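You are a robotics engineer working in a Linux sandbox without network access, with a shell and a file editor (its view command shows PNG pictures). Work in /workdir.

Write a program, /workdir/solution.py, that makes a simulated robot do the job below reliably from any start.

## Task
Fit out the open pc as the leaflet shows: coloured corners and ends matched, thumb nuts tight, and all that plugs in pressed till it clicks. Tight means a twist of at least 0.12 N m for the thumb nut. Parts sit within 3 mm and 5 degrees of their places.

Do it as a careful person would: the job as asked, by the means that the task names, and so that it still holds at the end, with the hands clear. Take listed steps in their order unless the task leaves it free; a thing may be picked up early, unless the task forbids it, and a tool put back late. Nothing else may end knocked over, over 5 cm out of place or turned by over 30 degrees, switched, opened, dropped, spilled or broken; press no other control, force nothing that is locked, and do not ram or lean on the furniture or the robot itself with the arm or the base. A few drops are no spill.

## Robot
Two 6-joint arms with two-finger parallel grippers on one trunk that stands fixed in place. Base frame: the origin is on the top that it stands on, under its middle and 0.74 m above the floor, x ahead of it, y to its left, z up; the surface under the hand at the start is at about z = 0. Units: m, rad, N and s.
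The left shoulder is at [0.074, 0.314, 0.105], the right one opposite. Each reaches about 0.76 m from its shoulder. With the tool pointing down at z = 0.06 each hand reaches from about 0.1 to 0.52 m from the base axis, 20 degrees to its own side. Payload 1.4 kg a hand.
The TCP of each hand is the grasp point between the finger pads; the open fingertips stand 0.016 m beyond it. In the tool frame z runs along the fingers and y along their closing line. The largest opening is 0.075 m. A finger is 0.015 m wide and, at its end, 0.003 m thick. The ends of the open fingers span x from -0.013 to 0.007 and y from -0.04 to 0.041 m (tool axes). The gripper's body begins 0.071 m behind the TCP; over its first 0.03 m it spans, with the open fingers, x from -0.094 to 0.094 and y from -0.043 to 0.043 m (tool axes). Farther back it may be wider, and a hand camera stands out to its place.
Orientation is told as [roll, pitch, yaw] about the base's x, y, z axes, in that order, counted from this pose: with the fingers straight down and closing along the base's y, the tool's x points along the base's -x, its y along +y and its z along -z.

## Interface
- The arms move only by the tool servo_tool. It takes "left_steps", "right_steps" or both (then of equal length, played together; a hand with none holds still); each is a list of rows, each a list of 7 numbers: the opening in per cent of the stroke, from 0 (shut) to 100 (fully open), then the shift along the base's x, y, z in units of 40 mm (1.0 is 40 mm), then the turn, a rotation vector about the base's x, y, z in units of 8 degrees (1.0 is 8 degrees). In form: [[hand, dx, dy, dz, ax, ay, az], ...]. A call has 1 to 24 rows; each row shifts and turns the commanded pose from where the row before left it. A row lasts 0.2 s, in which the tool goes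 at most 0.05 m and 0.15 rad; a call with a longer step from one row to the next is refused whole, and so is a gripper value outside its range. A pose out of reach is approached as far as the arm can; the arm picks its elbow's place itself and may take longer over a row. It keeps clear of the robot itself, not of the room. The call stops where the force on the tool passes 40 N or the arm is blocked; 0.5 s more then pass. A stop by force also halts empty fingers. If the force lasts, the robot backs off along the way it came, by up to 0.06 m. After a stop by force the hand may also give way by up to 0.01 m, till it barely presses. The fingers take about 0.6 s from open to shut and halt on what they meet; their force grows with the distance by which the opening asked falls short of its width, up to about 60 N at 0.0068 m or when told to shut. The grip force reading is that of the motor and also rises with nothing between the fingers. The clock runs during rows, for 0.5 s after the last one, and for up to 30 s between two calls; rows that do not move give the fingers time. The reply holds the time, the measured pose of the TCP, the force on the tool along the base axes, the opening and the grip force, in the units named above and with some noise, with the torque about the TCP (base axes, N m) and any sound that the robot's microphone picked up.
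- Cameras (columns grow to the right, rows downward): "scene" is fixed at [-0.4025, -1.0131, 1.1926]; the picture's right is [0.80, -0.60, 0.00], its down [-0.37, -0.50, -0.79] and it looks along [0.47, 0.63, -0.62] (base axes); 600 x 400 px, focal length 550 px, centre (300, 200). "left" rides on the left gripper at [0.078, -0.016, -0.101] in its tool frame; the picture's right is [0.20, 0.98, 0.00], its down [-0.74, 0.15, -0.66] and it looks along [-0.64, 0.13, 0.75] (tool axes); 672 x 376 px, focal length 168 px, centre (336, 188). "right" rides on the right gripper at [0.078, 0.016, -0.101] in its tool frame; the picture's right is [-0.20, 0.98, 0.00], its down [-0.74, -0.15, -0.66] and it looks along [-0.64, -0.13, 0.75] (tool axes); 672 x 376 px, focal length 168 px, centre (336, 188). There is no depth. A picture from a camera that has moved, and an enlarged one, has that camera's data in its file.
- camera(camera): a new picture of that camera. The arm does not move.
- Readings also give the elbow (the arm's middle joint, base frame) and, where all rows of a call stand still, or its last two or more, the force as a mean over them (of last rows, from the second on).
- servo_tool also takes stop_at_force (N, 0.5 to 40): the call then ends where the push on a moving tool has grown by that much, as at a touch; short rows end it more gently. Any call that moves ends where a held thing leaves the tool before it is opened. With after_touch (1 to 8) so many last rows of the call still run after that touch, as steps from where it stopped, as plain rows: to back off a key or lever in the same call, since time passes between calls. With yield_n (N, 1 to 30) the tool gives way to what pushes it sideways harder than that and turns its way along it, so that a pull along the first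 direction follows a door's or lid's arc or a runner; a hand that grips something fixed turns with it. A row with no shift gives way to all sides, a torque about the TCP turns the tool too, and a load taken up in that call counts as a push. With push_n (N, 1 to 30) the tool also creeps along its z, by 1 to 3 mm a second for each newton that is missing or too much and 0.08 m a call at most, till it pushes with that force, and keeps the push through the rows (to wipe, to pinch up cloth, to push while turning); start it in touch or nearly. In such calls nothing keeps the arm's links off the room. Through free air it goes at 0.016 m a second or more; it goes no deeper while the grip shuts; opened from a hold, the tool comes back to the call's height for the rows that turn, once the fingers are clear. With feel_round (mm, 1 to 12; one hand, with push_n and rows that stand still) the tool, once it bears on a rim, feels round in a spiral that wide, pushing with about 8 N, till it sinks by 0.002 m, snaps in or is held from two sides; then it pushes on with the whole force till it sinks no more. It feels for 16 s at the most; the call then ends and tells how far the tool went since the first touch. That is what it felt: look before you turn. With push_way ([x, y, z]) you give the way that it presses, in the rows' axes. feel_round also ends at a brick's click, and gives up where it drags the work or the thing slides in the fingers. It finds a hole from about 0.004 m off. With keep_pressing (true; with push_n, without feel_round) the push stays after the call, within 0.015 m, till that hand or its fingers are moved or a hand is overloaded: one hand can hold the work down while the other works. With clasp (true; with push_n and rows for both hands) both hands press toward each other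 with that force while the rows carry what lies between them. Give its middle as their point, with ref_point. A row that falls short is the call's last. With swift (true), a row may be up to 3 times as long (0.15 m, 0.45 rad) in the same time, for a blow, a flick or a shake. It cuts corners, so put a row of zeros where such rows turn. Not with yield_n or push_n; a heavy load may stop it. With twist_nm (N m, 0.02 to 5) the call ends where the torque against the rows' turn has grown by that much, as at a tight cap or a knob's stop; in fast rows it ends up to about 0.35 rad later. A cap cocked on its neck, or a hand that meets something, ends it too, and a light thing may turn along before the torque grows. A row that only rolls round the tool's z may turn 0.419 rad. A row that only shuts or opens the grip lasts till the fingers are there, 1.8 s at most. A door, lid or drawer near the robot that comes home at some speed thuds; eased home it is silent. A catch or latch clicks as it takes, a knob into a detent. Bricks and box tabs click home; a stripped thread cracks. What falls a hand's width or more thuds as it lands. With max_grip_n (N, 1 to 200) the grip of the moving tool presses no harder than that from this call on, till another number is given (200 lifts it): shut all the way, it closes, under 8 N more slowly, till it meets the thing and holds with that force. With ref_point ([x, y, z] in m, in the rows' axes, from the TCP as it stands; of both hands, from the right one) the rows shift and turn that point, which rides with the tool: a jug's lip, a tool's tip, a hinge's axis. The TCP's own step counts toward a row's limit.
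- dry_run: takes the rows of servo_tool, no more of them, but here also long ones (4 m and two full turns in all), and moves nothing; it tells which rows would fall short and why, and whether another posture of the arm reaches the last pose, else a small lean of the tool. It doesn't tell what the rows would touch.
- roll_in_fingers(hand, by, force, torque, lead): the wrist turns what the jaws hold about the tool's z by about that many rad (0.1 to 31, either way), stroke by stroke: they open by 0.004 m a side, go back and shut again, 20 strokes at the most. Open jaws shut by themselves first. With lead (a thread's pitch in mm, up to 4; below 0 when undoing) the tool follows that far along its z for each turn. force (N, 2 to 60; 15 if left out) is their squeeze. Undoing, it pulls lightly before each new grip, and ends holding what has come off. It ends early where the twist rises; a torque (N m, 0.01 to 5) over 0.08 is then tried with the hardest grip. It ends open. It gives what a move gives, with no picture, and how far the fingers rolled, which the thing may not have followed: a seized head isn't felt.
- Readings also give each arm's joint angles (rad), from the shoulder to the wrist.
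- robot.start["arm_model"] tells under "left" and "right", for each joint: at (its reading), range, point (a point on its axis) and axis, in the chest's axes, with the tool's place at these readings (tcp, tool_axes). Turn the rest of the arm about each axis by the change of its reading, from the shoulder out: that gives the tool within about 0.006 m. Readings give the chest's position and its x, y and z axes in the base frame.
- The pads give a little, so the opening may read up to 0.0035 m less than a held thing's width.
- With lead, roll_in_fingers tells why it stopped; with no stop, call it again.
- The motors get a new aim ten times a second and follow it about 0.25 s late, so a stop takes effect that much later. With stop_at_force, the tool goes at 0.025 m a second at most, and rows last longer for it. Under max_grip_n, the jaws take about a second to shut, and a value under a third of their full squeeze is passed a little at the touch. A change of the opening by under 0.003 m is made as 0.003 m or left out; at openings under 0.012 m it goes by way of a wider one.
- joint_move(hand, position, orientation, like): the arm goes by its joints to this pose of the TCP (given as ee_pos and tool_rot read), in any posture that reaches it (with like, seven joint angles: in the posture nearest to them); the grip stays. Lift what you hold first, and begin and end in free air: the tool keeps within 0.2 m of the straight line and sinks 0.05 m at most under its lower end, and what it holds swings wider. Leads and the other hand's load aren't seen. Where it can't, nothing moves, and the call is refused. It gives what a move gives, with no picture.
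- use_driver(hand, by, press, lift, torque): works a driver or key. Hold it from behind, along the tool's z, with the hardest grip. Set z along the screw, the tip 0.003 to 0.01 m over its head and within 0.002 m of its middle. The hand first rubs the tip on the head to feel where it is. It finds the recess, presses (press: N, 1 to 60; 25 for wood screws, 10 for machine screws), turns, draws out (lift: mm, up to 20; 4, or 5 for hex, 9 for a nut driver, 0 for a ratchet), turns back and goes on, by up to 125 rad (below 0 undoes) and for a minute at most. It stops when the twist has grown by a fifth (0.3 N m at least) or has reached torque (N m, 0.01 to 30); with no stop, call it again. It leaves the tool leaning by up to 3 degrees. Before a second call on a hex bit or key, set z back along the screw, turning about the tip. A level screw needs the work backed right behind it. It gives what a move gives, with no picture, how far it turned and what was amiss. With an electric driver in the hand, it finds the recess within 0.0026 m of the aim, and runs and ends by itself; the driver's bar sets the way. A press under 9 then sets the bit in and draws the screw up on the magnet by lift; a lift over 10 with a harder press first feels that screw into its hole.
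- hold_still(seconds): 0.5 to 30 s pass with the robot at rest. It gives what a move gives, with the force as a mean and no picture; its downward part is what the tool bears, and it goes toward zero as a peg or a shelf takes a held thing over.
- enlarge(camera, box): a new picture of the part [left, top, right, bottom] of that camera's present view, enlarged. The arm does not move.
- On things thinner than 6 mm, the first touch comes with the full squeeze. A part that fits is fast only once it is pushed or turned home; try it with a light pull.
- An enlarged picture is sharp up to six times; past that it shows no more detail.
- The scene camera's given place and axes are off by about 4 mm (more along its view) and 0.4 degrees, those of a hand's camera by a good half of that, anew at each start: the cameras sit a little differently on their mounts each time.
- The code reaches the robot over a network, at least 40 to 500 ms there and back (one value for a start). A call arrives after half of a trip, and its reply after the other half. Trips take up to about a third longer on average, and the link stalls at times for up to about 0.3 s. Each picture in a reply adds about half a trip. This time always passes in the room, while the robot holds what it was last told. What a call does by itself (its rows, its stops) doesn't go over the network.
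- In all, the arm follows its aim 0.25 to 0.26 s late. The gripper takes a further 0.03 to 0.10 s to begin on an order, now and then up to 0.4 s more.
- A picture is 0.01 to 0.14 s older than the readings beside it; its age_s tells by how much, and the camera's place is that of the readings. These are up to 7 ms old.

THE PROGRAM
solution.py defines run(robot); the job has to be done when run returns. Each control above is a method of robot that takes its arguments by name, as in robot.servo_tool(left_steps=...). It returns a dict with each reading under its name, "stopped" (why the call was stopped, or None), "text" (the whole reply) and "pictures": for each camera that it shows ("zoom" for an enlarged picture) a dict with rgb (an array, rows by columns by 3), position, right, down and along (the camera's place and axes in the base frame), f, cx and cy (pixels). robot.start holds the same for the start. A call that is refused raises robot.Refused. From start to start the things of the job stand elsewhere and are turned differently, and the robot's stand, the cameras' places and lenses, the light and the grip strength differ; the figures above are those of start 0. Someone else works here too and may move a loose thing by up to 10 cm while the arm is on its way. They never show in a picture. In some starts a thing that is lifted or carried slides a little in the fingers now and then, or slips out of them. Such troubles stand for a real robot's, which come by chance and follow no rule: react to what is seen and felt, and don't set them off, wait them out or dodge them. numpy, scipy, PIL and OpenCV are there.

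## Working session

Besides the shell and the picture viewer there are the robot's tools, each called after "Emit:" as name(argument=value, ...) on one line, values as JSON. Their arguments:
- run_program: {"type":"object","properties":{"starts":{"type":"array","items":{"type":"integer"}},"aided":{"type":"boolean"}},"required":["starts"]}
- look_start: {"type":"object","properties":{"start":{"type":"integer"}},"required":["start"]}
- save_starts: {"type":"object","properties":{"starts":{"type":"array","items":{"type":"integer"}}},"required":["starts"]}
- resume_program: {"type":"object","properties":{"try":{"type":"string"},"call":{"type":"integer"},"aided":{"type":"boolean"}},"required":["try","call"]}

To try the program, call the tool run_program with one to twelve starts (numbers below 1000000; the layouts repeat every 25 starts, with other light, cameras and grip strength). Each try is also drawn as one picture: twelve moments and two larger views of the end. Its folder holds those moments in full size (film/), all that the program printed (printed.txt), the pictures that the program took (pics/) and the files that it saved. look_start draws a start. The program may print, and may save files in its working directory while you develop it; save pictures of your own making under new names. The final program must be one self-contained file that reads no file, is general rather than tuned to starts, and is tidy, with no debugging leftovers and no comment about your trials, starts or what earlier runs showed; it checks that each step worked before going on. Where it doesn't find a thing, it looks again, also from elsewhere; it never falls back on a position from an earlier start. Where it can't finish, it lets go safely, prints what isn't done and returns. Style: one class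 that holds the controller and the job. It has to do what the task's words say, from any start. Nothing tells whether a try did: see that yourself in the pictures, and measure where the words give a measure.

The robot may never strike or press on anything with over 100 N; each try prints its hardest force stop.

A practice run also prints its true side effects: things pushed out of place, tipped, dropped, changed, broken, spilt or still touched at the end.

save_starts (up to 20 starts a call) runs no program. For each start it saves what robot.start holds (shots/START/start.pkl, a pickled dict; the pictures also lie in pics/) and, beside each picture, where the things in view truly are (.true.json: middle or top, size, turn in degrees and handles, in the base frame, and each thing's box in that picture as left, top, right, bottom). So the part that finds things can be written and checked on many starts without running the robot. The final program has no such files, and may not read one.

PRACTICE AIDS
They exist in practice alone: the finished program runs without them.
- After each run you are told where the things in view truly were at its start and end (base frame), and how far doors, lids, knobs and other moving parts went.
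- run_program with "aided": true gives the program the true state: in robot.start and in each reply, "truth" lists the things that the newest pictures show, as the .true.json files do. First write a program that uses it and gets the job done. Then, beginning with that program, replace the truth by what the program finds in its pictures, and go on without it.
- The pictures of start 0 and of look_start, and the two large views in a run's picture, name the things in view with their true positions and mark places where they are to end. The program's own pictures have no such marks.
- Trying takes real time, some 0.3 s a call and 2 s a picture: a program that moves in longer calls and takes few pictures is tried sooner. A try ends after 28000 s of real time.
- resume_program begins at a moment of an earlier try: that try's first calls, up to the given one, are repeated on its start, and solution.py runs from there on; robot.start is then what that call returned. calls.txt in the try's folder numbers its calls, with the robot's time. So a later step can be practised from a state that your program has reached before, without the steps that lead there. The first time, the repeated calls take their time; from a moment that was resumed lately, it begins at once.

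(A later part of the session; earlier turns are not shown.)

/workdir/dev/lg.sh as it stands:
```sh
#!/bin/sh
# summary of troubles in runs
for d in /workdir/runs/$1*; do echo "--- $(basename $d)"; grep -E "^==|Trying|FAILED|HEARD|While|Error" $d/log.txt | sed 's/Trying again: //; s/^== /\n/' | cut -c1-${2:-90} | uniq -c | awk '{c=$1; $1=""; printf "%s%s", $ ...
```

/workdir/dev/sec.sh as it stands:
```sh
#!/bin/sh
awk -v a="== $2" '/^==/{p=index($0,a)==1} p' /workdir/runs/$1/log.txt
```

Emit:
run_program(starts=[0,1,2,10,11,12,13,14,15,17,18,19])

```text
start 0: the program ran to its end; ended at 718 s after 297 calls; force stops 0; side effects: none; picture: runs/039_start0/film.png
truly, at the start (base frame, m): processor middle [0.266, -0.085, 0.023], turned -94.0 degrees; large heat sink middle [0.41, -0.112, 0.018], turned -90.0 degrees; white case fan middle [0.254, -0.191, 0.036], turned -94.0 degrees; power supply middle [0.502, -0.119, 0.028], turned -2.0 degrees; thumb nut middle [0.201, 0.102, 0.008], turned 88.0 degrees; thumb nut middle [0.42, -0.264, 0.008], turned -79.0 degrees; thumb nut middle [0.107, 0.056, 0.008], turned -118.0 degrees; small heat sink middle [0.383, -0.207, 0.01], turned -91.0 degrees; memory module middle [0.212, 0.428, 0.029], turned -93.0 degrees; memory module middle [0.256, 0.425, 0.029], turned -93.0 degrees; graphics card middle [0.352, 0.421, 0.043], turned -93.0 degrees; network card middle [0.573, 0.384, 0.006], turned 8.0 degrees; disk drive middle [0.4, 0.418, 0.046], turned -93.0 degrees; disk drive middle [0.445, 0.415, 0.046], turned -93.0 degrees; plus key cap middle [0.424, -0.331, 0.006], turned -82.0 degrees; num lock key cap middle [0.348, -0.334, 0.006], turned -108.0 degrees
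truly, at the end (base frame, m): large heat sink middle [0.419, 0.165, 0.041], turned -90.0 degrees; white case fan middle [0.254, -0.191, 0.036], turned -94.0 degrees; power supply middle [0.503, -0.119, 0.028], turned -2.0 degrees; thumb nut middle [0.456, 0.202, 0.049], turned -140.0 degrees; thumb nut middle [0.42, -0.264, 0.008], turned -79.0 degrees; thumb nut middle [0.215, -0.149, 0.011], turned -163.0 degrees; red cooler fan middle [0.616, -0.173, 0.008], turned 65.0 degrees; memory module middle [0.212, 0.428, 0.029], turned -93.0 degrees; memory module middle [0.256, 0.425, 0.029], turned -93.0 degrees; graphics card middle [0.352, 0.421, 0.043], turned -93.0 degrees; network card middle [0.573, 0.384, 0.006], turned 8.0 degrees; disk drive middle [0.4, 0.418, 0.046], turned -93.0 degrees; disk drive middle [0.445, 0.415, 0.046], turned -93.0 degrees; two key cap middle [0.276, -0.442, 0.006], turned -108.0 degrees; three key cap middle [0.279, -0.386, 0.006], turned -68.0 degrees; one key cap middle [0.279, -0.336, 0.006], turned -71.0 degrees
RESULT 0.0:44 1.0:118/2 2.0:CAP calls 298 time 717 cpu 19

start 1: the program ran to its end; ended at 548 s after 277 calls; force stops 0; side effects: none; picture: runs/039_start1/film.png
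truly, at the start (base frame, m): processor middle [0.268, -0.392, 0.023], turned -93.0 degrees; large heat sink middle [0.151, -0.414, 0.018], turned 149.0 degrees; white case fan middle [0.259, -0.498, 0.036], turned -93.0 degrees; power supply middle [0.531, -0.41, 0.028], turned 94.0 degrees; thumb nut middle [0.397, -0.433, 0.008], turned 21.0 degrees; thumb nut middle [0.188, -0.262, 0.008], turned 24.0 degrees; thumb nut middle [0.187, -0.015, 0.008], turned 88.0 degrees; thumb nut middle [0.332, -0.406, 0.016], turned 81.0 degrees; red cooler fan middle [0.533, -0.504, 0.008], turned 179.0 degrees; small heat sink middle [0.392, -0.381, 0.01], turned 135.0 degrees; memory module middle [0.206, 0.185, 0.029], turned -104.0 degrees; memory module middle [0.248, 0.174, 0.029], turned -104.0 degrees; graphics card middle [0.342, 0.151, 0.043], turned -104.0 degrees; network card middle [0.291, 0.26, 0.017], turned -78.0 degrees; disk drive middle [0.388, 0.138, 0.046], turned -104.0 degrees; disk drive middle [0.433, 0.127, 0.046], turned -104.0 degrees
truly, at the end (base frame, m): processor middle [0.268, -0.392, 0.023], turned -93.0 degrees; large heat sink middle [0.151, -0.414, 0.018], turned 149.0 degrees; white case fan middle [0.418, -0.007, 0.04], turned 0.0 degrees; power supply middle [0.531, -0.41, 0.028], turned 94.0 degrees; thumb nut middle [0.397, -0.433, 0.008], turned 21.0 degrees; thumb nut middle [0.188, -0.262, 0.008], turned 24.0 degrees; thumb nut middle [0.331, -0.406, 0.016], turned 110.0 degrees; red cooler fan middle [0.533, -0.504, 0.008], turned 179.0 degrees; small heat sink middle [0.392, -0.381, 0.01], turned 135.0 degrees; memory module middle [0.206, 0.185, 0.029], turned -104.0 degrees; memory module middle [0.248, 0.174, 0.029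], turned -104.0 degrees; graphics card middle [0.342, 0.151, 0.043], turned -104.0 degrees; network card middle [0.291, 0.26, 0.017], turned -78.0 degrees; disk drive middle [0.316, -0.212, 0.044], turned 0.0 degrees; disk drive middle [0.316, -0.248, 0.044], turned 0.0 degrees; purple usb lead middle [0.212, 0.46, 0.003]
RESULT 5.0:58 9.0:92 9.1:112/1 calls 277 time 548 cpu 17

start 2: the program ran to its end; ended at 269 s after 147 calls; force stops 0; side effects: none; picture: runs/039_start2/film.png
truly, at the start (base frame, m): large heat sink middle [0.401, -0.177, 0.018], turned -83.0 degrees; white case fan middle [0.257, -0.26, 0.036], turned -90.0 degrees; power supply middle [0.635, -0.216, 0.028], turned -10.0 degrees; thumb nut middle [0.179, 0.059, 0.008], turned -43.0 degrees; thumb nut middle [0.121, -0.033, 0.008], turned -115.0 degrees; thumb nut middle [0.384, -0.319, 0.008], turned -4.0 degrees; thumb nut middle [0.496, -0.151, 0.008], turned -138.0 degrees; red cooler fan middle [0.516, -0.278, 0.008], turned 139.0 degrees; memory module middle [0.257, 0.367, 0.029], turned -97.0 degrees; memory module middle [0.301, 0.362, 0.029], turned -97.0 degrees; graphics card middle [0.512, 0.139, 0.008], turned 89.0 degrees; network card middle [0.198, 0.318, 0.006], turned 78.0 degrees; disk drive middle [0.444, 0.344, 0.046], turned -97.0 degrees; disk drive middle [0.489, 0.338, 0.046], turned -97.0 degrees; slotted foam holder middle [0.374, 0.353, 0.014], turned -97.0 degrees; plus key cap middle [0.424, -0.381, 0.006], turned -82.0 degrees
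truly, at the end (base frame, m): processor middle [0.261, -0.154, 0.023], turned -90.0 degrees; large heat sink middle [0.401, -0.177, 0.018], turned -83.0 degrees; white case fan middle [0.257, -0.26, 0.036], turned -90.0 degrees; power supply middle [0.635, -0.216, 0.028], turned -10.0 degrees; thumb nut middle [0.384, -0.319, 0.008], turned -4.0 degrees; thumb nut middle [0.496, -0.151, 0.008], turned -138.0 degrees; red cooler fan middle [0.516, -0.278, 0.008], turned 139.0 degrees; small heat sink middle [0.187, -0.155, 0.01], turned -164.0 degrees; memory module middle [0.257, 0.367, 0.029], turned -97.0 degrees; memory module middle [0.301, 0.362, 0.029], turned -97.0 degrees; graphics card middle [0.338, 0.14, 0.046], turned -90.0 degrees; network card middle [0.198, 0.318, 0.006], turned 78.0 degrees; disk drive middle [0.444, 0.344, 0.046], turned -97.0 degrees; disk drive middle [0.489, 0.338, 0.046], turned -97.0 degrees; three key cap middle [0.279, -0.436, 0.006], turned -68.0 degrees; one key cap middle [0.279, -0.386, 0.006], turned -71.0 degrees
RESULT 8.0:132/1 calls 147 time 269 cpu 10

start 10: the program ran to its end; ended at 496 s after 224 calls; force stops 0; side effects: none; picture: runs/039_start10/film.png
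truly, at the start (base frame, m): processor middle [0.261, -0.054, 0.023], turned -90.0 degrees; large heat sink middle [0.405, -0.037, 0.018], turned -88.0 degrees; white case fan middle [0.257, -0.16, 0.036], turned -90.0 degrees; power supply middle [0.503, -0.06, 0.028], turned 0.0 degrees; thumb nut middle [0.368, -0.126, 0.008], turned -108.0 degrees; thumb nut middle [0.1, -0.12, 0.008], turned 43.0 degrees; thumb nut middle [0.157, 0.08, 0.008], turned 75.0 degrees; thumb nut middle [0.178, -0.029, 0.008], turned -91.0 degrees; red cooler fan middle [0.41, -0.219, 0.008], turned 70.0 degrees; small heat sink middle [0.427, -0.134, 0.01], turned -43.0 degrees; memory module middle [0.147, 0.48, 0.029], turned -100.0 degrees; memory module middle [0.19, 0.472, 0.029], turned -100.0 degrees; graphics card middle [0.284, 0.455, 0.043], turned -100.0 degrees; network card middle [0.428, 0.459, 0.01], turned -87.0 degrees; disk drive middle [0.332, 0.446, 0.046], turned -100.0 degrees; disk drive middle [0.377, 0.438, 0.046], turned -100.0 degrees
truly, at the end (base frame, m): processor middle [0.261, -0.054, 0.023], turned -90.0 degrees; large heat sink middle [0.405, -0.037, 0.018], turned -88.0 degrees; white case fan middle [0.418, 0.293, 0.04], turned 0.0 degrees; power supply middle [0.503, -0.06, 0.028], turned 0.0 degrees; thumb nut middle [0.368, -0.126, 0.008], turned -108.0 degrees; thumb nut middle [0.1, -0.12, 0.008], turned 43.0 degrees; thumb nut middle [0.157, 0.08, 0.008], turned 75.0 degrees; thumb nut middle [0.178, -0.029, 0.008], turned -91.0 degrees; red cooler fan middle [0.41, -0.219, 0.008], turned 70.0 degrees; small heat sink middle [0.427, -0.134, 0.01], turned -43.0 degrees; memory module middle [0.147, 0.48, 0.029], turned -100.0 degrees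; memory module middle [0.19, 0.472, 0.029], turned -100.0 degrees; graphics card middle [0.284, 0.455, 0.043], turned -100.0 degrees; network card middle [0.286, 0.268, 0.042], turned -90.0 degrees; disk drive middle [0.332, 0.446, 0.046], turned -100.0 degrees; disk drive middle [0.377, 0.438, 0.046], turned -100.0 degrees
RESULT 5.0:58 7.0:151/1 calls 224 time 496 cpu 20

start 11: the program ran to its end; ended at 406 s after 213 calls; force stops 0; side effects: none; picture: runs/039_start11/film.png
truly, at the start (base frame, m): processor middle [0.261, 0.146, 0.023], turned -90.0 degrees; large heat sink middle [0.401, 0.146, 0.018], turned -91.0 degrees; power supply middle [0.519, 0.106, 0.028], turned 111.0 degrees; thumb nut middle [0.055, 0.167, 0.008], turned 91.0 degrees; thumb nut middle [0.176, 0.298, 0.008], turned -180.0 degrees; thumb nut middle [0.661, 0.1, 0.008], turned -8.0 degrees; red cooler fan middle [0.393, 0.006, 0.008], turned -73.0 degrees; small heat sink middle [0.502, -0.016, 0.01], turned 179.0 degrees; memory module middle [0.236, 0.616, 0.029], turned -91.0 degrees; memory module middle [0.28, 0.616, 0.029], turned -91.0 degrees; graphics card middle [0.17, 0.617, 0.008], turned -112.0 degrees; network card middle [0.164, 0.48, 0.006], turned 7.0 degrees; disk drive middle [0.424, 0.615, 0.046], turned -91.0 degrees; disk drive middle [0.47, 0.614, 0.046], turned -91.0 degrees; number pad middle [0.366, -0.29, 0.008], turned -90.0 degrees; open pc middle [0.368, 0.37, 0.02], turned -90.0 degrees
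truly, at the end (base frame, m): processor middle [0.261, 0.146, 0.023], turned -90.0 degrees; large heat sink middle [0.401, 0.146, 0.018], turned -91.0 degrees; white case fan middle [0.257, 0.04, 0.036], turned -90.0 degrees; power supply middle [0.519, 0.106, 0.028], turned 111.0 degrees; thumb nut middle [0.055, 0.167, 0.008], turned 91.0 degrees; thumb nut middle [0.176, 0.298, 0.008], turned -180.0 degrees; thumb nut middle [0.187, 0.133, 0.008], turned 177.0 degrees; thumb nut middle [0.628, 0.103, 0.008], turned 58.0 degrees; red cooler fan middle [0.393, 0.006, 0.008], turned -73.0 degrees; small heat sink middle [0.502, -0.016, 0.01], turned 179.0 degrees; memory module middle [0.236, 0.616, 0.029], turned -91.0 degrees; memory module middle [0.28, 0.616, 0.029], turned -91.0 degrees; graphics card middle [0.17, 0.617, 0.008], turned -112.0 degrees; network card middle [0.164, 0.48, 0.006], turned 7.0 degrees; disk drive middle [0.424, 0.615, 0.046], turned -91.0 degrees; disk drive middle [0.47, 0.614, 0.046], turned -91.0 degrees
thumb nut Budget('calls') at 209/4;

start 12: the program ran to its end; ended at 619 s after 296 calls; force stops 0; side effects: none; picture: runs/039_start12/film.png
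truly, at the start (base frame, m): large heat sink middle [0.106, 0.085, 0.018], turned 97.0 degrees; white case fan middle [0.267, -0.195, 0.036], turned -91.0 degrees; power supply middle [0.41, -0.04, 0.028], turned 71.0 degrees; thumb nut middle [0.489, -0.276, 0.008], turned -158.0 degrees; thumb nut middle [0.106, -0.073, 0.008], turned 91.0 degrees; thumb nut middle [0.446, -0.111, 0.008], turned 174.0 degrees; thumb nut middle [0.445, -0.167, 0.008], turned -165.0 degrees; red cooler fan middle [0.554, -0.189, 0.008], turned 113.0 degrees; small heat sink middle [0.545, -0.063, 0.01], turned 116.0 degrees; memory module middle [0.25, 0.435, 0.029], turned -90.0 degrees; memory module middle [0.294, 0.435, 0.029], turned -90.0 degrees; graphics card middle [0.393, 0.506, 0.026], turned 92.0 degrees; network card middle [0.221, 0.352, 0.015], turned -51.0 degrees; disk drive middle [0.438, 0.435, 0.046], turned -90.0 degrees; disk drive middle [0.484, 0.435, 0.046], turned -90.0 degrees; plus key cap middle [0.424, -0.281, 0.006], turned -82.0 degrees
truly, at the end (base frame, m): large heat sink middle [0.418, 0.215, 0.042], turned -91.0 degrees; white case fan middle [0.267, -0.195, 0.036], turned -91.0 degrees; power supply middle [0.41, -0.04, 0.028], turned 71.0 degrees; thumb nut middle [0.489, -0.276, 0.008], turned -158.0 degrees; thumb nut middle [0.456, 0.252, 0.053], turned -64.0 degrees; thumb nut middle [0.445, -0.167, 0.008], turned -165.0 degrees; red cooler fan middle [0.554, -0.189, 0.008], turned 113.0 degrees; small heat sink middle [0.545, -0.063, 0.01], turned 116.0 degrees; memory module middle [0.25, 0.435, 0.029], turned -90.0 degrees; memory module middle [0.294, 0.435, 0.029], turned -90.0 degrees; graphics card middle [0.393, 0.506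, 0.026], turned 92.0 degrees; network card middle [0.221, 0.352, 0.015], turned -51.0 degrees; disk drive middle [0.438, 0.435, 0.046], turned -90.0 degrees; disk drive middle [0.484, 0.435, 0.046], turned -90.0 degrees; two key cap middle [0.276, -0.392, 0.006], turned -108.0 degrees; three key cap middle [0.279, -0.336, 0.006], turned -68.0 degrees
RESULT 0.0:45 1.0:46 2.0:CAP calls 298 time 619 cpu 55

start 13: the program ran to its end; ended at 292 s after 150 calls; force stops 0; side effects: none; picture: runs/039_start13/film.png
truly, at the start (base frame, m): processor middle [0.188, -0.174, 0.023], turned -76.0 degrees; large heat sink middle [0.412, -0.156, 0.018], turned -97.0 degrees; white case fan middle [0.209, -0.278, 0.036], turned -76.0 degrees; power supply middle [0.533, -0.214, 0.028], turned -144.0 degrees; thumb nut middle [0.157, 0.049, 0.008], turned 142.0 degrees; thumb nut middle [0.178, -0.055, 0.008], turned 24.0 degrees; red cooler fan middle [0.369, -0.27, 0.008], turned 154.0 degrees; small heat sink middle [0.45, -0.322, 0.01], turned -147.0 degrees; memory module middle [0.223, 0.331, 0.029], turned -92.0 degrees; memory module middle [0.267, 0.329, 0.029], turned -92.0 degrees; graphics card middle [0.515, 0.154, 0.008], turned -91.0 degrees; network card middle [0.18, 0.178, 0.006], turned -72.0 degrees; disk drive middle [0.411, 0.324, 0.046], turned -92.0 degrees; disk drive middle [0.457, 0.322, 0.046], turned -92.0 degrees; slotted foam holder middle [0.341, 0.326, 0.014], turned -92.0 degrees; plus key cap middle [0.424, -0.381, 0.006], turned -82.0 degrees
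truly, at the end (base frame, m): processor middle [0.188, -0.174, 0.023], turned -76.0 degrees; large heat sink middle [0.412, -0.156, 0.018], turned -97.0 degrees; white case fan middle [0.209, -0.278, 0.036], turned -76.0 degrees; power supply middle [0.533, -0.214, 0.028], turned -144.0 degrees; thumb nut middle [0.198, -0.223, 0.016], turned -130.0 degrees; red cooler fan middle [0.369, -0.27, 0.008], turned 154.0 degrees; small heat sink middle [0.45, -0.322, 0.01], turned -147.0 degrees; memory module middle [0.222, 0.33, 0.029], turned -92.0 degrees; memory module middle [0.266, 0.329, 0.029], turned -92.0 degrees; graphics card middle [0.338, 0.14, 0.046], turned -90.0 degrees; network card middle [0.18, 0.178, 0.006], turned -72.0 degrees; disk drive middle [0.409, 0.325, 0.046], turned -91.0 degrees; disk drive middle [0.455, 0.323, 0.046], turned -92.0 degrees; one key cap middle [0.279, -0.386, 0.006], turned -71.0 degrees; three key cap middle [0.279, -0.436, 0.006], turned -68.0 degrees; two key cap middle [0.276, -0.492, 0.006], turned -108.0 degrees
RESULT 8.0:135 calls 150 time 292 cpu 23

start 14: the program ran to its end; ended at 232 s after 122 calls; force stops 0; side effects: none; picture: runs/039_start14/film.png
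truly, at the start (base frame, m): processor middle [0.273, 0.132, 0.023], turned -89.0 degrees; large heat sink middle [0.122, 0.136, 0.018], turned -18.0 degrees; power supply middle [0.473, 0.12, 0.028], turned -24.0 degrees; thumb nut middle [0.109, 0.015, 0.008], turned 2.0 degrees; thumb nut middle [0.158, 0.235, 0.008], turned 56.0 degrees; thumb nut middle [0.396, 0.136, 0.008], turned 92.0 degrees; thumb nut middle [0.151, 0.277, 0.008], turned -119.0 degrees; red cooler fan middle [0.405, 0.004, 0.008], turned 33.0 degrees; small heat sink middle [0.534, 0.017, 0.01], turned -4.0 degrees; memory module middle [0.198, 0.72, 0.029], turned -111.0 degrees; memory module middle [0.239, 0.704, 0.029], turned -111.0 degrees; graphics card middle [0.511, 0.473, 0.008], turned -90.0 degrees; network card middle [0.161, 0.433, 0.006], turned -65.0 degrees; disk drive middle [0.373, 0.652, 0.046], turned -111.0 degrees; disk drive middle [0.416, 0.635, 0.046], turned -111.0 degrees; number pad middle [0.366, -0.29, 0.008], turned -90.0 degrees
truly, at the end (base frame, m): processor middle [0.273, 0.132, 0.023], turned -89.0 degrees; large heat sink middle [0.122, 0.136, 0.018], turned -18.0 degrees; white case fan middle [0.27, 0.026, 0.036], turned -89.0 degrees; power supply middle [0.473, 0.12, 0.028], turned -24.0 degrees; thumb nut middle [0.109, 0.015, 0.008], turned 2.0 degrees; thumb nut middle [0.158, 0.235, 0.008], turned 56.0 degrees; thumb nut middle [0.396, 0.136, 0.008], turned 92.0 degrees; thumb nut middle [0.151, 0.277, 0.008], turned -119.0 degrees; red cooler fan middle [0.405, 0.004, 0.008], turned 33.0 degrees; small heat sink middle [0.534, 0.017, 0.01], turned -4.0 degrees; memory module middle [0.198, 0.72, 0.029], turned -111.0 degrees; memory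 module middle [0.239, 0.704, 0.029], turned -111.0 degrees; graphics card middle [0.338, 0.44, 0.046], turned -90.0 degrees; network card middle [0.161, 0.433, 0.006], turned -65.0 degrees; disk drive middle [0.373, 0.652, 0.046], turned -111.0 degrees; disk drive middle [0.416, 0.635, 0.046], turned -111.0 degrees
RESULT 8.0:107 calls 122 time 232 cpu 11

start 15: the program ran to its end; ended at 547 s after 309 calls; force stops 0; side effects: none; picture: runs/039_start15/film.png
truly, at the start (base frame, m): processor middle [0.172, -0.173, 0.023], turned -51.0 degrees; large heat sink middle [0.432, -0.216, 0.018], turned 82.0 degrees; white case fan middle [0.235, -0.258, 0.036], turned -51.0 degrees; power supply middle [0.571, -0.291, 0.028], turned -91.0 degrees; thumb nut middle [0.177, 0.064, 0.008], turned -84.0 degrees; thumb nut middle [0.461, -0.109, 0.008], turned 119.0 degrees; thumb nut middle [0.508, -0.08, 0.008], turned -103.0 degrees; thumb nut middle [0.485, -0.4, 0.008], turned 17.0 degrees; red cooler fan middle [0.553, -0.201, 0.008], turned 43.0 degrees; small heat sink middle [0.151, -0.029, 0.01], turned -37.0 degrees; memory module middle [0.25, 0.335, 0.029], turned -90.0 degrees; memory module middle [0.294, 0.335, 0.029], turned -90.0 degrees; graphics card middle [0.193, 0.35, 0.008], turned 86.0 degrees; network card middle [0.57, 0.327, 0.006], turned -152.0 degrees; disk drive middle [0.438, 0.335, 0.046], turned -90.0 degrees; disk drive middle [0.484, 0.335, 0.046], turned -90.0 degrees
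truly, at the end (base frame, m): large heat sink middle [0.418, 0.114, 0.042], turned 90.0 degrees; white case fan middle [0.235, -0.258, 0.036], turned -51.0 degrees; power supply middle [0.571, -0.291, 0.028], turned -91.0 degrees; thumb nut middle [0.087, 0.059, 0.008], turned 113.0 degrees; thumb nut middle [0.4, -0.086, 0.008], turned -90.0 degrees; thumb nut middle [0.508, -0.08, 0.008], turned -103.0 degrees; thumb nut middle [0.485, -0.4, 0.008], turned 17.0 degrees; red cooler fan middle [0.553, -0.201, 0.008], turned 43.0 degrees; small heat sink middle [0.151, -0.029, 0.01], turned -37.0 degrees; memory module middle [0.25, 0.335, 0.029], turned -90.0 degrees; memory module middle [0.294, 0.335, 0.029], turned -90.0 degrees; graphics card middle [0.193, 0.35, 0.008], turned 86.0 degrees; network card middle [0.57, 0.327, 0.006], turned -152.0 degrees; disk drive middle [0.438, 0.335, 0.046], turned -90.0 degrees; disk drive middle [0.484, 0.335, 0.046], turned -90.0 degrees; one key cap middle [0.279, -0.386, 0.006], turned -71.0 degrees
RESULT 0.0:70 1.0:52 2.0:CAP calls 310 time 547 cpu 65

start 17: the program ran to its end; ended at 154 s after 77 calls; force stops 0; side effects: none; picture: runs/039_start17/film.png
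truly, at the start (base frame, m): processor middle [0.261, -0.354, 0.023], turned -90.0 degrees; large heat sink middle [0.402, -0.383, 0.018], turned 85.0 degrees; white case fan middle [0.257, -0.46, 0.036], turned -90.0 degrees; power supply middle [0.499, -0.39, 0.028], turned 1.0 degrees; thumb nut middle [0.257, -0.293, 0.011], turned 64.0 degrees; thumb nut middle [0.176, -0.217, 0.008], turned 131.0 degrees; thumb nut middle [0.182, -0.422, 0.008], turned 136.0 degrees; thumb nut middle [0.164, -0.274, 0.008], turned 65.0 degrees; red cooler fan middle [0.437, -0.511, 0.008], turned 151.0 degrees; small heat sink middle [0.621, -0.379, 0.01], turned -144.0 degrees; memory module middle [0.254, 0.165, 0.029], turned -95.0 degrees; memory module middle [0.297, 0.161, 0.029], turned -95.0 degrees; graphics card middle [0.168, 0.039, 0.008], turned 25.0 degrees; network card middle [0.165, 0.182, 0.006], turned 1.0 degrees; disk drive middle [0.441, 0.148, 0.046], turned -95.0 degrees; disk drive middle [0.487, 0.143, 0.046], turned -95.0 degrees
truly, at the end (base frame, m): processor middle [0.261, -0.354, 0.023], turned -90.0 degrees; large heat sink middle [0.402, -0.383, 0.018], turned 85.0 degrees; white case fan middle [0.257, -0.46, 0.036], turned -90.0 degrees; power supply middle [0.499, -0.39, 0.028], turned 1.0 degrees; thumb nut middle [0.257, -0.293, 0.011], turned 64.0 degrees; thumb nut middle [0.176, -0.217, 0.008], turned 131.0 degrees; thumb nut middle [0.108, -0.074, 0.008], turned 51.0 degrees; thumb nut middle [0.164, -0.274, 0.008], turned 65.0 degrees; red cooler fan middle [0.437, -0.511, 0.008], turned 151.0 degrees; small heat sink middle [0.621, -0.379, 0.01], turned -144.0 degrees; memory module middle [0.254, 0.165, 0.029], turned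 -95.0 degrees; memory module middle [0.297, 0.161, 0.029], turned -95.0 degrees; network card middle [0.165, 0.182, 0.006], turned 1.0 degrees; disk drive middle [0.441, 0.148, 0.046], turned -95.0 degrees; disk drive middle [0.487, 0.143, 0.046], turned -95.0 degrees; pegged foam holder middle [0.283, -0.41, 0.01], turned -90.0 degrees
thumb nut held at 59/1;

start 18: the program ran to its end; ended at 417 s after 213 calls; force stops 0; side effects: none; picture: runs/039_start18/film.png
truly, at the start (base frame, m): processor middle [0.182, 0.026, 0.023], turned -87.0 degrees; large heat sink middle [0.411, 0.034, 0.018], turned -82.0 degrees; white case fan middle [0.183, -0.08, 0.036], turned -87.0 degrees; power supply middle [0.505, 0.052, 0.028], turned 1.0 degrees; thumb nut middle [0.154, 0.318, 0.008], turned -46.0 degrees; thumb nut middle [0.348, -0.113, 0.008], turned -127.0 degrees; thumb nut middle [0.498, 0.134, 0.008], turned 100.0 degrees; thumb nut middle [0.163, 0.247, 0.008], turned -133.0 degrees; red cooler fan middle [0.535, -0.115, 0.008], turned -48.0 degrees; small heat sink middle [0.572, -0.005, 0.01], turned -8.0 degrees; memory module middle [0.133, 0.514, 0.029], turned -91.0 degrees; memory module middle [0.177, 0.513, 0.029], turned -91.0 degrees; graphics card middle [0.092, 0.596, 0.013], turned -127.0 degrees; network card middle [0.218, 0.516, 0.039], turned -91.0 degrees; disk drive middle [0.321, 0.51, 0.046], turned -91.0 degrees; disk drive middle [0.367, 0.509, 0.046], turned -91.0 degrees
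truly, at the end (base frame, m): large heat sink middle [0.411, 0.034, 0.018], turned -82.0 degrees; white case fan middle [0.183, -0.08, 0.036], turned -87.0 degrees; power supply middle [0.505, 0.052, 0.028], turned 1.0 degrees; thumb nut middle [0.154, 0.318, 0.008], turned -46.0 degrees; thumb nut middle [0.348, -0.113, 0.008], turned -127.0 degrees; thumb nut middle [0.498, 0.134, 0.008], turned 100.0 degrees; thumb nut middle [0.163, 0.247, 0.008], turned -133.0 degrees; red cooler fan middle [0.535, -0.115, 0.008], turned -48.0 degrees; small heat sink middle [0.572, -0.005, 0.01], turned -8.0 degrees; memory module middle [0.133, 0.514, 0.029], turned -91.0 degrees; memory module middle [0.177, 0.513, 0.029], turned -91.0 degrees; graphics card middle [0.092, 0.596, 0.013], turned -127.0 degrees; network card middle [0.218, 0.516, 0.039], turned -91.0 degrees; disk drive middle [0.321, 0.51, 0.046], turned -91.0 degrees; disk drive middle [0.367, 0.509, 0.046], turned -91.0 degrees; slotted foam holder middle [0.251, 0.512, 0.014], turned -91.0 degrees
thumb nut Budget('calls') at 209/5;

start 19: the program ran to its end; ended at 518 s after 297 calls; force stops 0; side effects: none; picture: runs/039_start19/film.png
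truly, at the start (base frame, m): processor middle [0.261, -0.154, 0.023], turned -90.0 degrees; large heat sink middle [0.418, -0.194, 0.018], turned -87.0 degrees; white case fan middle [0.257, -0.26, 0.036], turned -90.0 degrees; power supply middle [0.52, -0.332, 0.028], turned -94.0 degrees; thumb nut middle [0.203, 0.039, 0.008], turned -9.0 degrees; thumb nut middle [0.515, 0.033, 0.008], turned 89.0 degrees; thumb nut middle [0.191, -0.347, 0.008], turned 36.0 degrees; thumb nut middle [0.328, -0.144, 0.015], turned 2.0 degrees; red cooler fan middle [0.149, -0.222, 0.008], turned -168.0 degrees; small heat sink middle [0.619, -0.231, 0.01], turned -169.0 degrees; memory module middle [0.218, 0.352, 0.029], turned -79.0 degrees; memory module middle [0.261, 0.36, 0.029], turned -79.0 degrees; graphics card middle [0.355, 0.379, 0.043], turned -79.0 degrees; network card middle [0.175, 0.117, 0.006], turned -79.0 degrees; disk drive middle [0.403, 0.387, 0.046], turned -79.0 degrees; disk drive middle [0.448, 0.395, 0.046], turned -79.0 degrees
truly, at the end (base frame, m): large heat sink middle [0.419, 0.115, 0.042], turned -90.0 degrees; white case fan middle [0.257, -0.262, 0.036], turned -91.0 degrees; power supply middle [0.52, -0.332, 0.028], turned -94.0 degrees; thumb nut middle [0.203, 0.039, 0.008], turned -9.0 degrees; thumb nut middle [0.515, 0.033, 0.008], turned 89.0 degrees; thumb nut middle [0.191, -0.347, 0.008], turned 36.0 degrees; thumb nut middle [0.456, 0.153, 0.053], turned 100.0 degrees; red cooler fan middle [0.149, -0.222, 0.008], turned -168.0 degrees; small heat sink middle [0.619, -0.231, 0.01], turned -169.0 degrees; memory module middle [0.218, 0.352, 0.029], turned -79.0 degrees; memory module middle [0.261, 0.36, 0.029], turned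 -79.0 degrees; graphics card middle [0.355, 0.379, 0.043], turned -79.0 degrees; network card middle [0.175, 0.117, 0.006], turned -79.0 degrees; disk drive middle [0.403, 0.387, 0.046], turned -79.0 degrees; disk drive middle [0.448, 0.395, 0.046], turned -79.0 degrees; three key cap middle [0.279, -0.436, 0.006], turned -68.0 degrees
RESULT 0.0:51 1.0:61 2.0:CAP calls 298 time 518 cpu 63
```

```bash
cd /workdir; dev/lg.sh 039 110; for s in 2 13; do echo "-- $s"; grep -E "shove|inspect|plan|look_for|Trying" runs/039_start$s/log.txt | cut -c1-150; done; grep -h audit runs/039*/log.txt | head -4
```

```text
--- 039_start0
; 0.0 processor
 1.0 large heat sink; the large heat sink could not be got at.; the large heat sink slipped out of the fingers.
 2.0 thumb nut; the fingers missed the thumb nut.; FAILED thumb nut Budget('calls');
--- 039_start1
; 5.0 case fan
 9.1 disk drive; there is no clear way for the right arm.;
--- 039_start10
; 5.0 case fan
 7.0 network card; the network card is not where it was.;
--- 039_start11
; pick thumb nut; the thumb nut lies where no grip was found for it. x4;
--- 039_start12
; 0.0 processor
 2.0 thumb nut; FAILED thumb nut Budget('calls');
--- 039_start13
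; 8.0 graphics card;
--- 039_start14
; 8.0 graphics card;
--- 039_start15
; 0.0 processor
 2.0 thumb nut; the thumb nut is not where it was.; FAILED thumb nut Budget('calls');
--- 039_start17
; pick thumb nut; the thumb nut could not be got at.;
--- 039_start18
; pick thumb nut; the thumb nut lies where no grip was found for it. x3; the right arm was held up (right hand out of reach, approached as far as the arm can).; the thumb nut is not where it was.;
--- 039_start19
; 0.0 processor
 2.0 thumb nut; FAILED thumb nut Budget('calls');
--- 039_start2
; 8.0 graphics card; the graphics card was missed by the fingers.;
-- 2
[8] plan graphics card holds [0, 0] ends [0.3 5.5] cost inf
[8] plan graphics card holds [0, 0] ends [0.3 5.5] cost inf
[8] shove graphics card cost 13.3 left tip [518.2 219.4   5. ] tilt 12 [   0.5 -196.     0. ]
[14] inspect graphics card found 0.58 look 0.35 [-1.  -0.6 -1.7  0.7 -0.9 -0.8] at [485.2 143.2  15.5] rivals 0.18
[31] shoved [   3.  -173.4    1.7] of [   0.5 -196.     0. ] F [-3.2  6.4  5.3]
[34] inspect graphics card found 0.49 look 0.39 [ 1.8  0.6  0.7 -0.5 -2.1  0.5] at [488.7 -28.2  14.3] rivals 0.23
[34] plan graphics card holds [0, 1] ends [0.3 5.5] cost 7.9 right hand_over
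[40] inspect graphics card found 0.55 look 0.49 [-0.5  0.7 -0.2 -1.1  3.1 -0.6] at [488.2 -31.3  13.7] rivals 0.21
Trying again: the graphics card was missed by the fingers.
[62] plan graphics card holds [0, 1] ends [0.6 5.8] cost 9.4 right hand_over
[70] inspect graphics card found 0.54 look 0.45 [ 0.3  0.4 -0.3 -1.  -1.  -0.6] at [487.6 -30.2  13.8] rivals 0.24
[81] plan graphics card holds [1] ends [0.4 6. ] cost 4.8 right hand_over
[108] plan graphics card holds [1] ends [0.4 5.7] cost 0.7 left insert
-- 13
[8] plan graphics card holds [0, 0] ends [0.3 5.7] cost inf
[8] plan graphics card holds [0, 0] ends [0.3 5.7] cost inf
[8] shove graphics card cost 13.5 left tip [505.5  67.1   5. ] tilt 13 [ 18.2 255.3   0. ]
[14] inspect graphics card found 0.41 look 0.31 [-0.9 -6.3  0.9  2.5 -3.3 -2.9] at [546.9 140.4  16.6] rivals 0.70 0.90
[14] plan graphics card holds [0, 0] ends [0.3 5.7] cost inf
[14] plan graphics card holds [0, 0] ends [0.3 5.7] cost inf
[14] shove graphics card cost 12.3 left tip [509.   64.5   5. ] tilt 15 [ 18.2 255.3   0. ]
[20] inspect graphics card found 0.45 look 0.33 [ 3.5  2.7 -3.7  2.3 -3.9 -0.6] at [547.3 136.6  17.1] rivals 0.81 1.00
[20] plan graphics card holds [0, 0] ends [0.3 5.7] cost inf
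[20] plan graphics card holds [0, 0] ends [0.3 5.7] cost inf
[20] shove graphics card cost 12.2 left tip [512.6  58.3   5. ] tilt 15 [  7.9 285.9   0. ]
[24] inspect graphics card found 0.40 look 0.38 [-3.8 -2.   2.9 -1.4 -0.3 -0.1] at [547.4 136.4  15.7] rivals 0.53 1.02
[24] plan graphics card holds [0, 0] ends [0.3 5.7] cost inf
[24] plan graphics card holds [0, 0] ends [0.3 5.7] cost inf
[24] shove graphics card cost 12.5 left tip [509.4  60.6   5. ] tilt 16 [ 20.4 285.3   0. ]
[29] inspect graphics card found 0.41 look 0.38 [ 0.4  0.3 -1.1  0.7  0.9 -1.1] at [548.5 137.3  15.5] rivals 0.70 0.91
[44] shoved [ 20.6 275.   -0.1] of [ 20.4 285.3   0. ] F [-1.8 -3.4  3.2]
[47] inspect graphics card found 0.49 look 0.44 [10.5  0.  -0.  -0.  -3.2 25.8] at [543.1 410.1  14.8] rivals 0.06 1.00
[47] plan graphics card holds [6, 0] ends [0.3 5.7] cost 11.0 left hand_over
[51] inspect graphics card found 0.55 look 0.41 [-0.3 -1.1  0.1 -0.   0.2  0.8] at [542.3 410.2  14.8] rivals 0.32
[65] plan graphics card holds [1] ends [0.3 5.7] cost 10.2 left hand_over
[91] plan graphics card holds [1] ends [0.3 5.7] cost 4.9 right hand_over
[114] plan graphics card holds [1] ends [0.3 5.7] cost 0.5 left insert
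audit pct 50 90 99 [11.2 36.6 72.   2.6  9.  19. ]
audit pct 50 90 99 [ 8.  25.  68.7  1.9  5.6 16.4]
audit pct 50 90 99 [ 7.3 20.  43.   1.7  4.6 10.7]
audit pct 50 90 99 [ 9.4 21.6 35.9  2.3  5.8  9. ]
```

```bash
cd /workdir && for s in 11 18; do echo "-- $s"; cut -c1-150 runs/039_start$s/log.txt | grep -v "plan thumb"; done; echo; dev/sec.sh 039_start15 2.0 | cut -c1-150
```

```text
-- 11
== pick thumb nut
[8] shove thumb nut cost 35.3 right tip [661.2 104.7  13. ] tilt 53 [-45.    1.9   0. ]
[14] inspect thumb nut found 0.48 look 0.64 [-0.2 -0.4  0.2  0.9  2.   1.2] at [678.4 100.2   4.6] rivals 0.14
[29] shoved [-41.9   1.3   3.2] of [-45.    1.9   0. ] F [6.1 2.6 2.8]
[32] inspect thumb nut found 0.51 look 0.67 [ -3.2  -0.    0.4  -1.2  -0.4 -11. ] at [647.5 100.4   5.4] rivals 0.07 1.00
[32] shove thumb nut cost 33.9 right tip [655.6  88.    5. ] tilt 50 [-45.3  23.5   0. ]
[37] inspect thumb nut found 0.50 look 0.65 [ 0.4 -0.9 -3.1  1.8  1.8  0.4] at [646.7  98.6   3.6] rivals 0.13
[53] shoved [-33.6  11.6  -0.6] of [-45.3  23.5   0. ] F [ 5.9 -0.6  3. ]
[56] inspect thumb nut found 0.52 look 0.63 [  8.4  -0.   -0.9  -3.4   3.8 -30.6] at [643.5 103.6   5.4] rivals 0.06 1.00
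[56] shove thumb nut cost inf
Trying again: the thumb nut lies where no grip was found for it.
[78] look_for thumb nut 4 [648.2 104.2   5.4] up [-1.  -0.   0.1] merit 0.37
[78] shove thumb nut cost inf
Trying again: the thumb nut lies where no grip was found for it.
[99] look_for thumb nut 4 [648.3 103.9   5.4] up [-1.   0.   0.1] merit 0.34
[99] shove thumb nut cost inf
Trying again: the thumb nut lies where no grip was found for it.
[119] look_for thumb nut 4 [649.1 103.4   5.4] up [-1.   0.   0.1] merit 0.25
[119] shove thumb nut cost inf
Trying again: the thumb nut lies where no grip was found for it.
[138] look_for thumb nut 4 [648.9 104.3   5.4] up [-1.  -0.   0.1] merit 0.21
[161] look_for thumb nut 6 [648.9 104.3   5.4] up [-1.  -0.   0.1] merit 0.21
[182] look_for thumb nut 6 [648.4 104.4   5.4] up [-1.  -0.   0.1] merit 0.21
thumb nut Budget('calls') at 209/4; 
-- 18
== pick thumb nut
[8] shove thumb nut cost inf
Trying again: the thumb nut lies where no grip was found for it.
[27] look_for thumb nut 4 [146.6 312.5   5.4] up [-1.   0.   0.1] merit 0.28
[27] shove thumb nut cost inf
[32] inspect thumb nut found 0.40 look 0.35 [ 0.2  0.9 -0.1 -0.7  5.1 -1.4] at [144.1 307.8   5.9] rivals 0.46 1.00
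[32] shove thumb nut cost inf
Trying again: the thumb nut lies where no grip was found for it.
[50] look_for thumb nut 4 [147.  311.8   5.4] up [-1.   0.   0.1] merit 0.26
[50] shove thumb nut cost inf
Trying again: the thumb nut lies where no grip was found for it.
[71] look_for thumb nut 4 [145.7 311.3   5.4] up [-1.   0.   0.1] merit 0.19
[92] look_for thumb nut 6 [135.4 233.5  17.4] up [-1.   0.   0.1] merit 0.21
Trying again: the right arm was held up (right hand out of reach, approached as far as the arm can).
[133] look_for thumb nut 4 [146.9 309.9   5.4] up [-1.   0.   0.1] merit 0.18
[154] look_for thumb nut 6 [145.8 310.2   5.4] up [-1.   0.   0.1] merit 0.19
[175] look_for thumb nut 6 [ 340.8 -114.3   16.3] up [-1.  0. -0.] merit 0.37
[179] inspect thumb nut found 0.21 look 0.13 [-5.7  0.4 -0.1  1.2  7.9 -4.3] at [ 332.1 -112.2   15.1] rivals 0.40 1.00
Trying again: the thumb nut is not where it was.
[198] look_for thumb nut 4 [ 332.5 -114.6   16.9] up [-0.9  0.   0.4] merit 0.15
thumb nut Budget('calls') at 209/5; 

== 2.0 thumb nut
[239] plan thumb nut holds [9, 7] ends [0.5 0.9] cost 3.1 left insert
[239] plan thumb nut holds [0, 5] ends [0.5 0.9] cost 7.2 right hand_over
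[239] plan thumb nut holds [0, 0] ends [0.5 0.9] cost inf
[239] plan thumb nut holds [0, 8] ends [0.5 0.9] cost 9.7 right hand_over
[239] plan thumb nut holds [1, 13] ends [0.5 0.9] cost 3.1 right insert
[246] inspect thumb nut found 0.01 look 0.00 [-0.7  0.  -0.   0.1  3.7  0.4] at [ 447.9 -100.7    5.3] rivals 0.02 1.00
Trying again: the thumb nut is not where it was.
[265] look_for thumb nut 4 [374.7 -97.8   5.4] up [-1.  -0.   0.1] merit 0.35
[265] plan thumb nut holds [9, 7] ends [0.6 1. ] cost 3.5 left insert
[265] plan thumb nut holds [0, 5] ends [0.6 1. ] cost 7.3 right hand_over
[265] plan thumb nut holds [0, 0] ends [0.5 1.1] cost inf
[265] plan thumb nut holds [0, 6] ends [0.6 1.2] cost 10.7 right hand_over
[265] plan thumb nut holds [0, 0] ends [0.5 1. ] cost inf
[265] plan thumb nut holds [2, 6] ends [0.5 1. ] cost 11.6 right hand_over
[270] inspect thumb nut found 0.46 look 0.42 [ 0.   0.9 -1.7 -0.6  0.2 -5.7] at [177.2  37.9   5.3] rivals 0.11
[270] plan thumb nut holds [9, 7] ends [0.5 1. ] cost 3.7 left insert
[270] plan thumb nut holds [0, 5] ends [0.6 0.9] cost 7.5 right hand_over
[270] plan thumb nut holds [0, 0] ends [0.6 1.2] cost inf
[270] plan thumb nut holds [0, 8] ends [0.7 1. ] cost 10.3 right hand_over
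[270] plan thumb nut holds [0, 0] ends [0.6 1.1] cost inf
[270] plan thumb nut holds [3, 4] ends [0.5 0.9] cost 11.2 right hand_over
[273] inspect thumb nut found 0.47 look 0.39 [ 0.1 -0.4 -1.  -0.9 -0.   2.5] at [177.   40.3   6.5] rivals 0.05 1.01
[283] load thumb nut views 1 found 0.53 width 15.2 [ 0.2 12.7  0.2 -2.2 -0.5  2.7]
[283] plan thumb nut holds [1] ends [0.5 1. ] cost 1.1 left insert
FAILED thumb nut Budget('calls')
[294] load thumb nut views 1 found 0.74 width 15.2 [-0.5  0.6 -0.8 -3.6  1.5  5.3]
audit pct 50 90 99 [10.8 30.3 61.5  2.8  7.2 14.9]
RESULT 0.0:70 1.0:52 2.0:CAP calls 310 time 547 cpu 65
```

```bash
cd /workdir && dev/sec.sh 039_start0 1.0 | cut -c1-150 | head -14;  dev/sec.sh 039_start0 2.0 | grep -v "^\[.*plan thumb"| cut -c1-170; grep -B4 Trying runs/039_start17/log.txt runs/039_start2/log.txt runs/039_start10/log.txt -h | cut -c1-150; grep -B6 -A2 Trying runs/039_start1/log.txt | cut -c1-150
```

```text
== 1.0 large heat sink
[52] plan large heat sink holds [8, 24] ends [0.3 1.4] cost 1.2 left insert
[58] inspect large heat sink found 0.54 look 0.56 [ 0.2  0.1  0.  -3.   1.1  4.7] at [ 409.5 -109.6    2.9] rivals 0.32
Trying again: the large heat sink could not be got at.
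[67] plan large heat sink holds [7, 24] ends [0.3 1.4] cost 1.9 left insert
[71] inspect large heat sink found 0.66 look 0.47 [ 0.2  0.2  0.5 -0.  -3.3  2. ] at [ 409.5 -106.2    2. ] rivals 0.25
[84] load large heat sink views 1 found 0.69 width 55.5 [ 0.1 -0.3 -0.1 -1.8 -0.5 -1.7]
[84] plan large heat sink holds [1] ends [0.4 1.4] cost 0.8 left insert
[85] STOPPED stopped in row 4 (left hand): the held thing left the tool; the commanded pose is now the measured one
Trying again: the large heat sink slipped out of the fingers.
[105] look_for large heat sink 4 [412.5 -83.8   0. ] up [0. 0. 1.] merit 0.43
[105] plan large heat sink holds [10, 24] ends [0.6 1.4] cost 1.8 left insert
[112] inspect large heat sink found 0.52 look 0.58 [-9.6 -1.8 -2.3 -1.7 -3.1 -1.8] at [412.9 -80.3  -1.8] rivals 0.29 0.28 0.26 0.95 0.33
[112] plan large heat sink holds [6, 24] ends [0.4 2.1] cost 2.0 left insert
== 2.0 thumb nut
[176] inspect thumb nut found 0.65 look 0.50 [-0.5  2.   0.2 -1.5 -1.1 -1.7] at [194.5 122.3   6.4] rivals 0.32
[183] load thumb nut views 1 found 0.65 width 15.4 [ 0.1  1.  -0.  -0.1 -0.7 -0.7]
[189]    register left found 0.68 [-0.2 -0.2  0. ] [ 1.4 -1.6  0. ]
[190]    register right found 0.43 [-0.3 -0.1 -0.2] [ 0.4 -1.   0. ]
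[190] load thumb nut views 2 found 0.51 width 15.4 [ 0.  -0.9  0.   0.7 -0.1 -1.1]
[192]    register left found 0.70 [-0.2 -0.2 -0. ] [ 1.5 -1.8 -0.2]
[193]    register right found 0.44 [-0.3 -0.1 -0.2] [ 0.3 -1.1 -0.2]
[193] load thumb nut views 2 found 0.45 width 15.4 [-0.  -0.2  0.1  0.  -0.  -0.1]
[203] touch [ 0.  -0.4  0.1  1.6  0.6  3.8] F [-2.6 -0.5  6.6] 
[203]   seen [ 0.  -0.4  0.1  1.6  0.6  3.8] height 3.9 peck [0. 0.]
[204]    press 8 moved [-0.7 -3.  -1.3] F [0.9 1.2 8.5]
[204] pressed 8 F [0.9 1.2 8.5] silent
[208]    register left found 0.61 [-0.2  0.   0.1] [ 1.7 -1.  -0.1]
[209]    register right found 0.46 [-0.3 -0.2 -0.1] [-0.2 -0.6 -0.2]
[209] seated thumb nut views 2 found 0.42 [-0.6 -0.   0.5 -0.2 -0.4  4.9]
[209] strokes left tilt 0 run 18
[214]    register left found 0.67 [ 0.1  0.  -0.1] [ 0.9 -1.  -0.3]
[218] stroke 170 w 15.3 tq 90.0 F [ 5.1 -2.3  1.5] [-0.5  0.2 -1.7] [ 0.6  1.5 -2.9] 
[221] stroke 169 w 15.5 tq 60.0 F [ 3.2 -2.8  0.1] [-0.7 -0.2 -2.6] [ 0.6  2.  -2.7] 
[224] stroke 169 w 15.4 tq 80.0 F [ 1.4 -0.6 -0.1] [-0.1 -0.6  0.4] [ 0.7  2.  -0.3] 
[227] stroke 170 w 15.0 tq 110.0 F [ 7.1 -2.9  2.8] [ 1.2 -0.9  0.6] [0.9 2.9 0.4] 
[230] stroke 169 w 15.3 tq 40.0 F [ 2.8 -0.7  1.5] [-0.  -0.6  1. ] [0.6 1.7 0.1] 
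[233] stroke 169 w 15.2 tq 0.0 F [ 2.4 -1.6  1.6] [-0.2 -0.2 -0.1] [ 0.6  1.6 -0.4] 
[236] stroke 169 w 15.3 tq 70.0 F [ 3.1 -1.7  1.1] [-0.3  0.5 -0.2] [0.4 1.2 0.4] 
[239] stroke 169 w 15.2 tq 60.0 F [ 4.8 -1.8  2.3] [ 0.3 -0.7  1.6] [0.5 1.6 1. ] 
[242] stroke 169 w 15.0 tq 60.0 F [ 2.7 -0.3  0.9] [-0.7 -0.   0.2] [0.5 1.  0. ] 
[245] stroke 169 w 15.2 tq 20.0 F [-2.1  0.2  0.6] [ 0.1 -0.9  0.4] [ 0.5  1.6 -0.3] 
[248] stroke 169 w 15.0 tq 50.0 F [ 2.  -0.6  1.4] [-0.6  0.9  0.7] [0.3 0.4 0.4] 
[251] stroke 169 w 15.3 tq 30.0 F [ 2.5 -1.   1.1] [0.8 0.2 0.4] [ 0.6  0.9 -0.7] 
[254] stroke 143 w 15.3 tq -70.0 F [-1.7  1.6 -0.1] [ 0.2 -0.4  0.9] [-0.3  2.1  0.2] tight
[263] stroke 169 w 0.0 tq -10.0 F [0.7 1.4 0.9] [-31.4   7.3 -10.5] [-30.6   7.1 -10.8] 
Trying again: the fingers missed the thumb nut.
[270] strokes left tilt 0 run 18
[274]    register left found 0.66 [ 0.1  0.  -0. ] [ 0.9 -0.8 -0.1]
[278] stroke 3 w 15.2 tq -100.0 F [ 2.9 -0.4  1.8] [-0.3  0.  -1.1] [-0.3  0.4 -1.4] tight
[285] stroke 3 w 15.2 tq -90.0 F [ 4.1 -0.9  2.1] [ 6.9 -2.7  1.7] [-0.8 -0.8  0.8] tight
[287] tightened: left 4.8 stops 2
FAILED thumb nut Budget('calls')
audit pct 50 90 99 [11.2 36.6 72.   2.6  9.  19. ]
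RESULT 0.0:44 1.0:118/2 2.0:CAP calls 298 time 717 cpu 19
[8] plan thumb nut holds [0, 0] ends [0.5 0.3] cost inf
[8] plan thumb nut holds [0, 8] ends [0.5 0.3] cost 13.2 right hand_over
[8] shove thumb nut cost 9.5 right tip [ 167.5 -399.     5. ] tilt 4 [ -1.3 -51.    0. ]
[13] inspect thumb nut found 0.45 look 0.44 [-1.3  1.3  0.8 -0.8  0.1 -3. ] at [ 151.7 -410.5    5.9] rivals 0.24
Trying again: the thumb nut could not be got at.
--
[34] inspect graphics card found 0.49 look 0.39 [ 1.8  0.6  0.7 -0.5 -2.1  0.5] at [488.7 -28.2  14.3] rivals 0.23
[34] plan graphics card holds [0, 1] ends [0.3 5.5] cost 7.9 right hand_over
[40] inspect graphics card found 0.55 look 0.49 [-0.5  0.7 -0.2 -1.1  3.1 -0.6] at [488.2 -31.3  13.7] rivals 0.21
[54] closed width 57.4 for 53.9
Trying again: the graphics card was missed by the fingers.
--
[72] inspect network card found 0.31 look 0.19 [174.1   2.4 -30.6  23.2  13.9  62.9] at [392.2 470.9  39.4] rivals 0.00 0.00 0.00 1.00
[72] plan network card holds [0, 0] ends [ 0.3 10.4] cost inf
[72] plan network card holds [3, 0] ends [ 0.3 10.4] cost 16.0 left hand_over
[84] inspect network card found 0.00 look 0.00 [0. 0. 0. 0. 0. 0.] at [392.2 470.9  39.4] rivals 0.00 0.00 0.00 0.00
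Trying again: the network card is not where it was.
[189] offer found 0.63 [-0.4 -0.6  0.3 -1.  -7.7 -0.5]
[193] offer found 0.58 [ 0.2  0.   0.2  1.5 -0.2 -0.6]
[202] load disk drive views 1 found 0.63 width 9.0 [-0.3 -0.1  0.1 -0.9 -0.4  2.8]
[202] plan disk drive holds [1] ends [inf 0.5] cost 14.9 left hand_over
[211]    register right found 0.56 [ 0.1 -0.2  0.9] [-7.2 -1.8  2.9]
[211] load disk drive views 2 found 0.65 width 9.0 [ 0.6  0.3  0.6 -0.3 -0.1  1.2]
Trying again: there is no clear way for the right arm.
[217] plan disk drive holds [1] ends [inf 0.8] cost 5.8 left hand_over
[226]    register right found 0.46 [-0.2 -0.1 -0.5] [ 3.3  2.2 -0.6]
```

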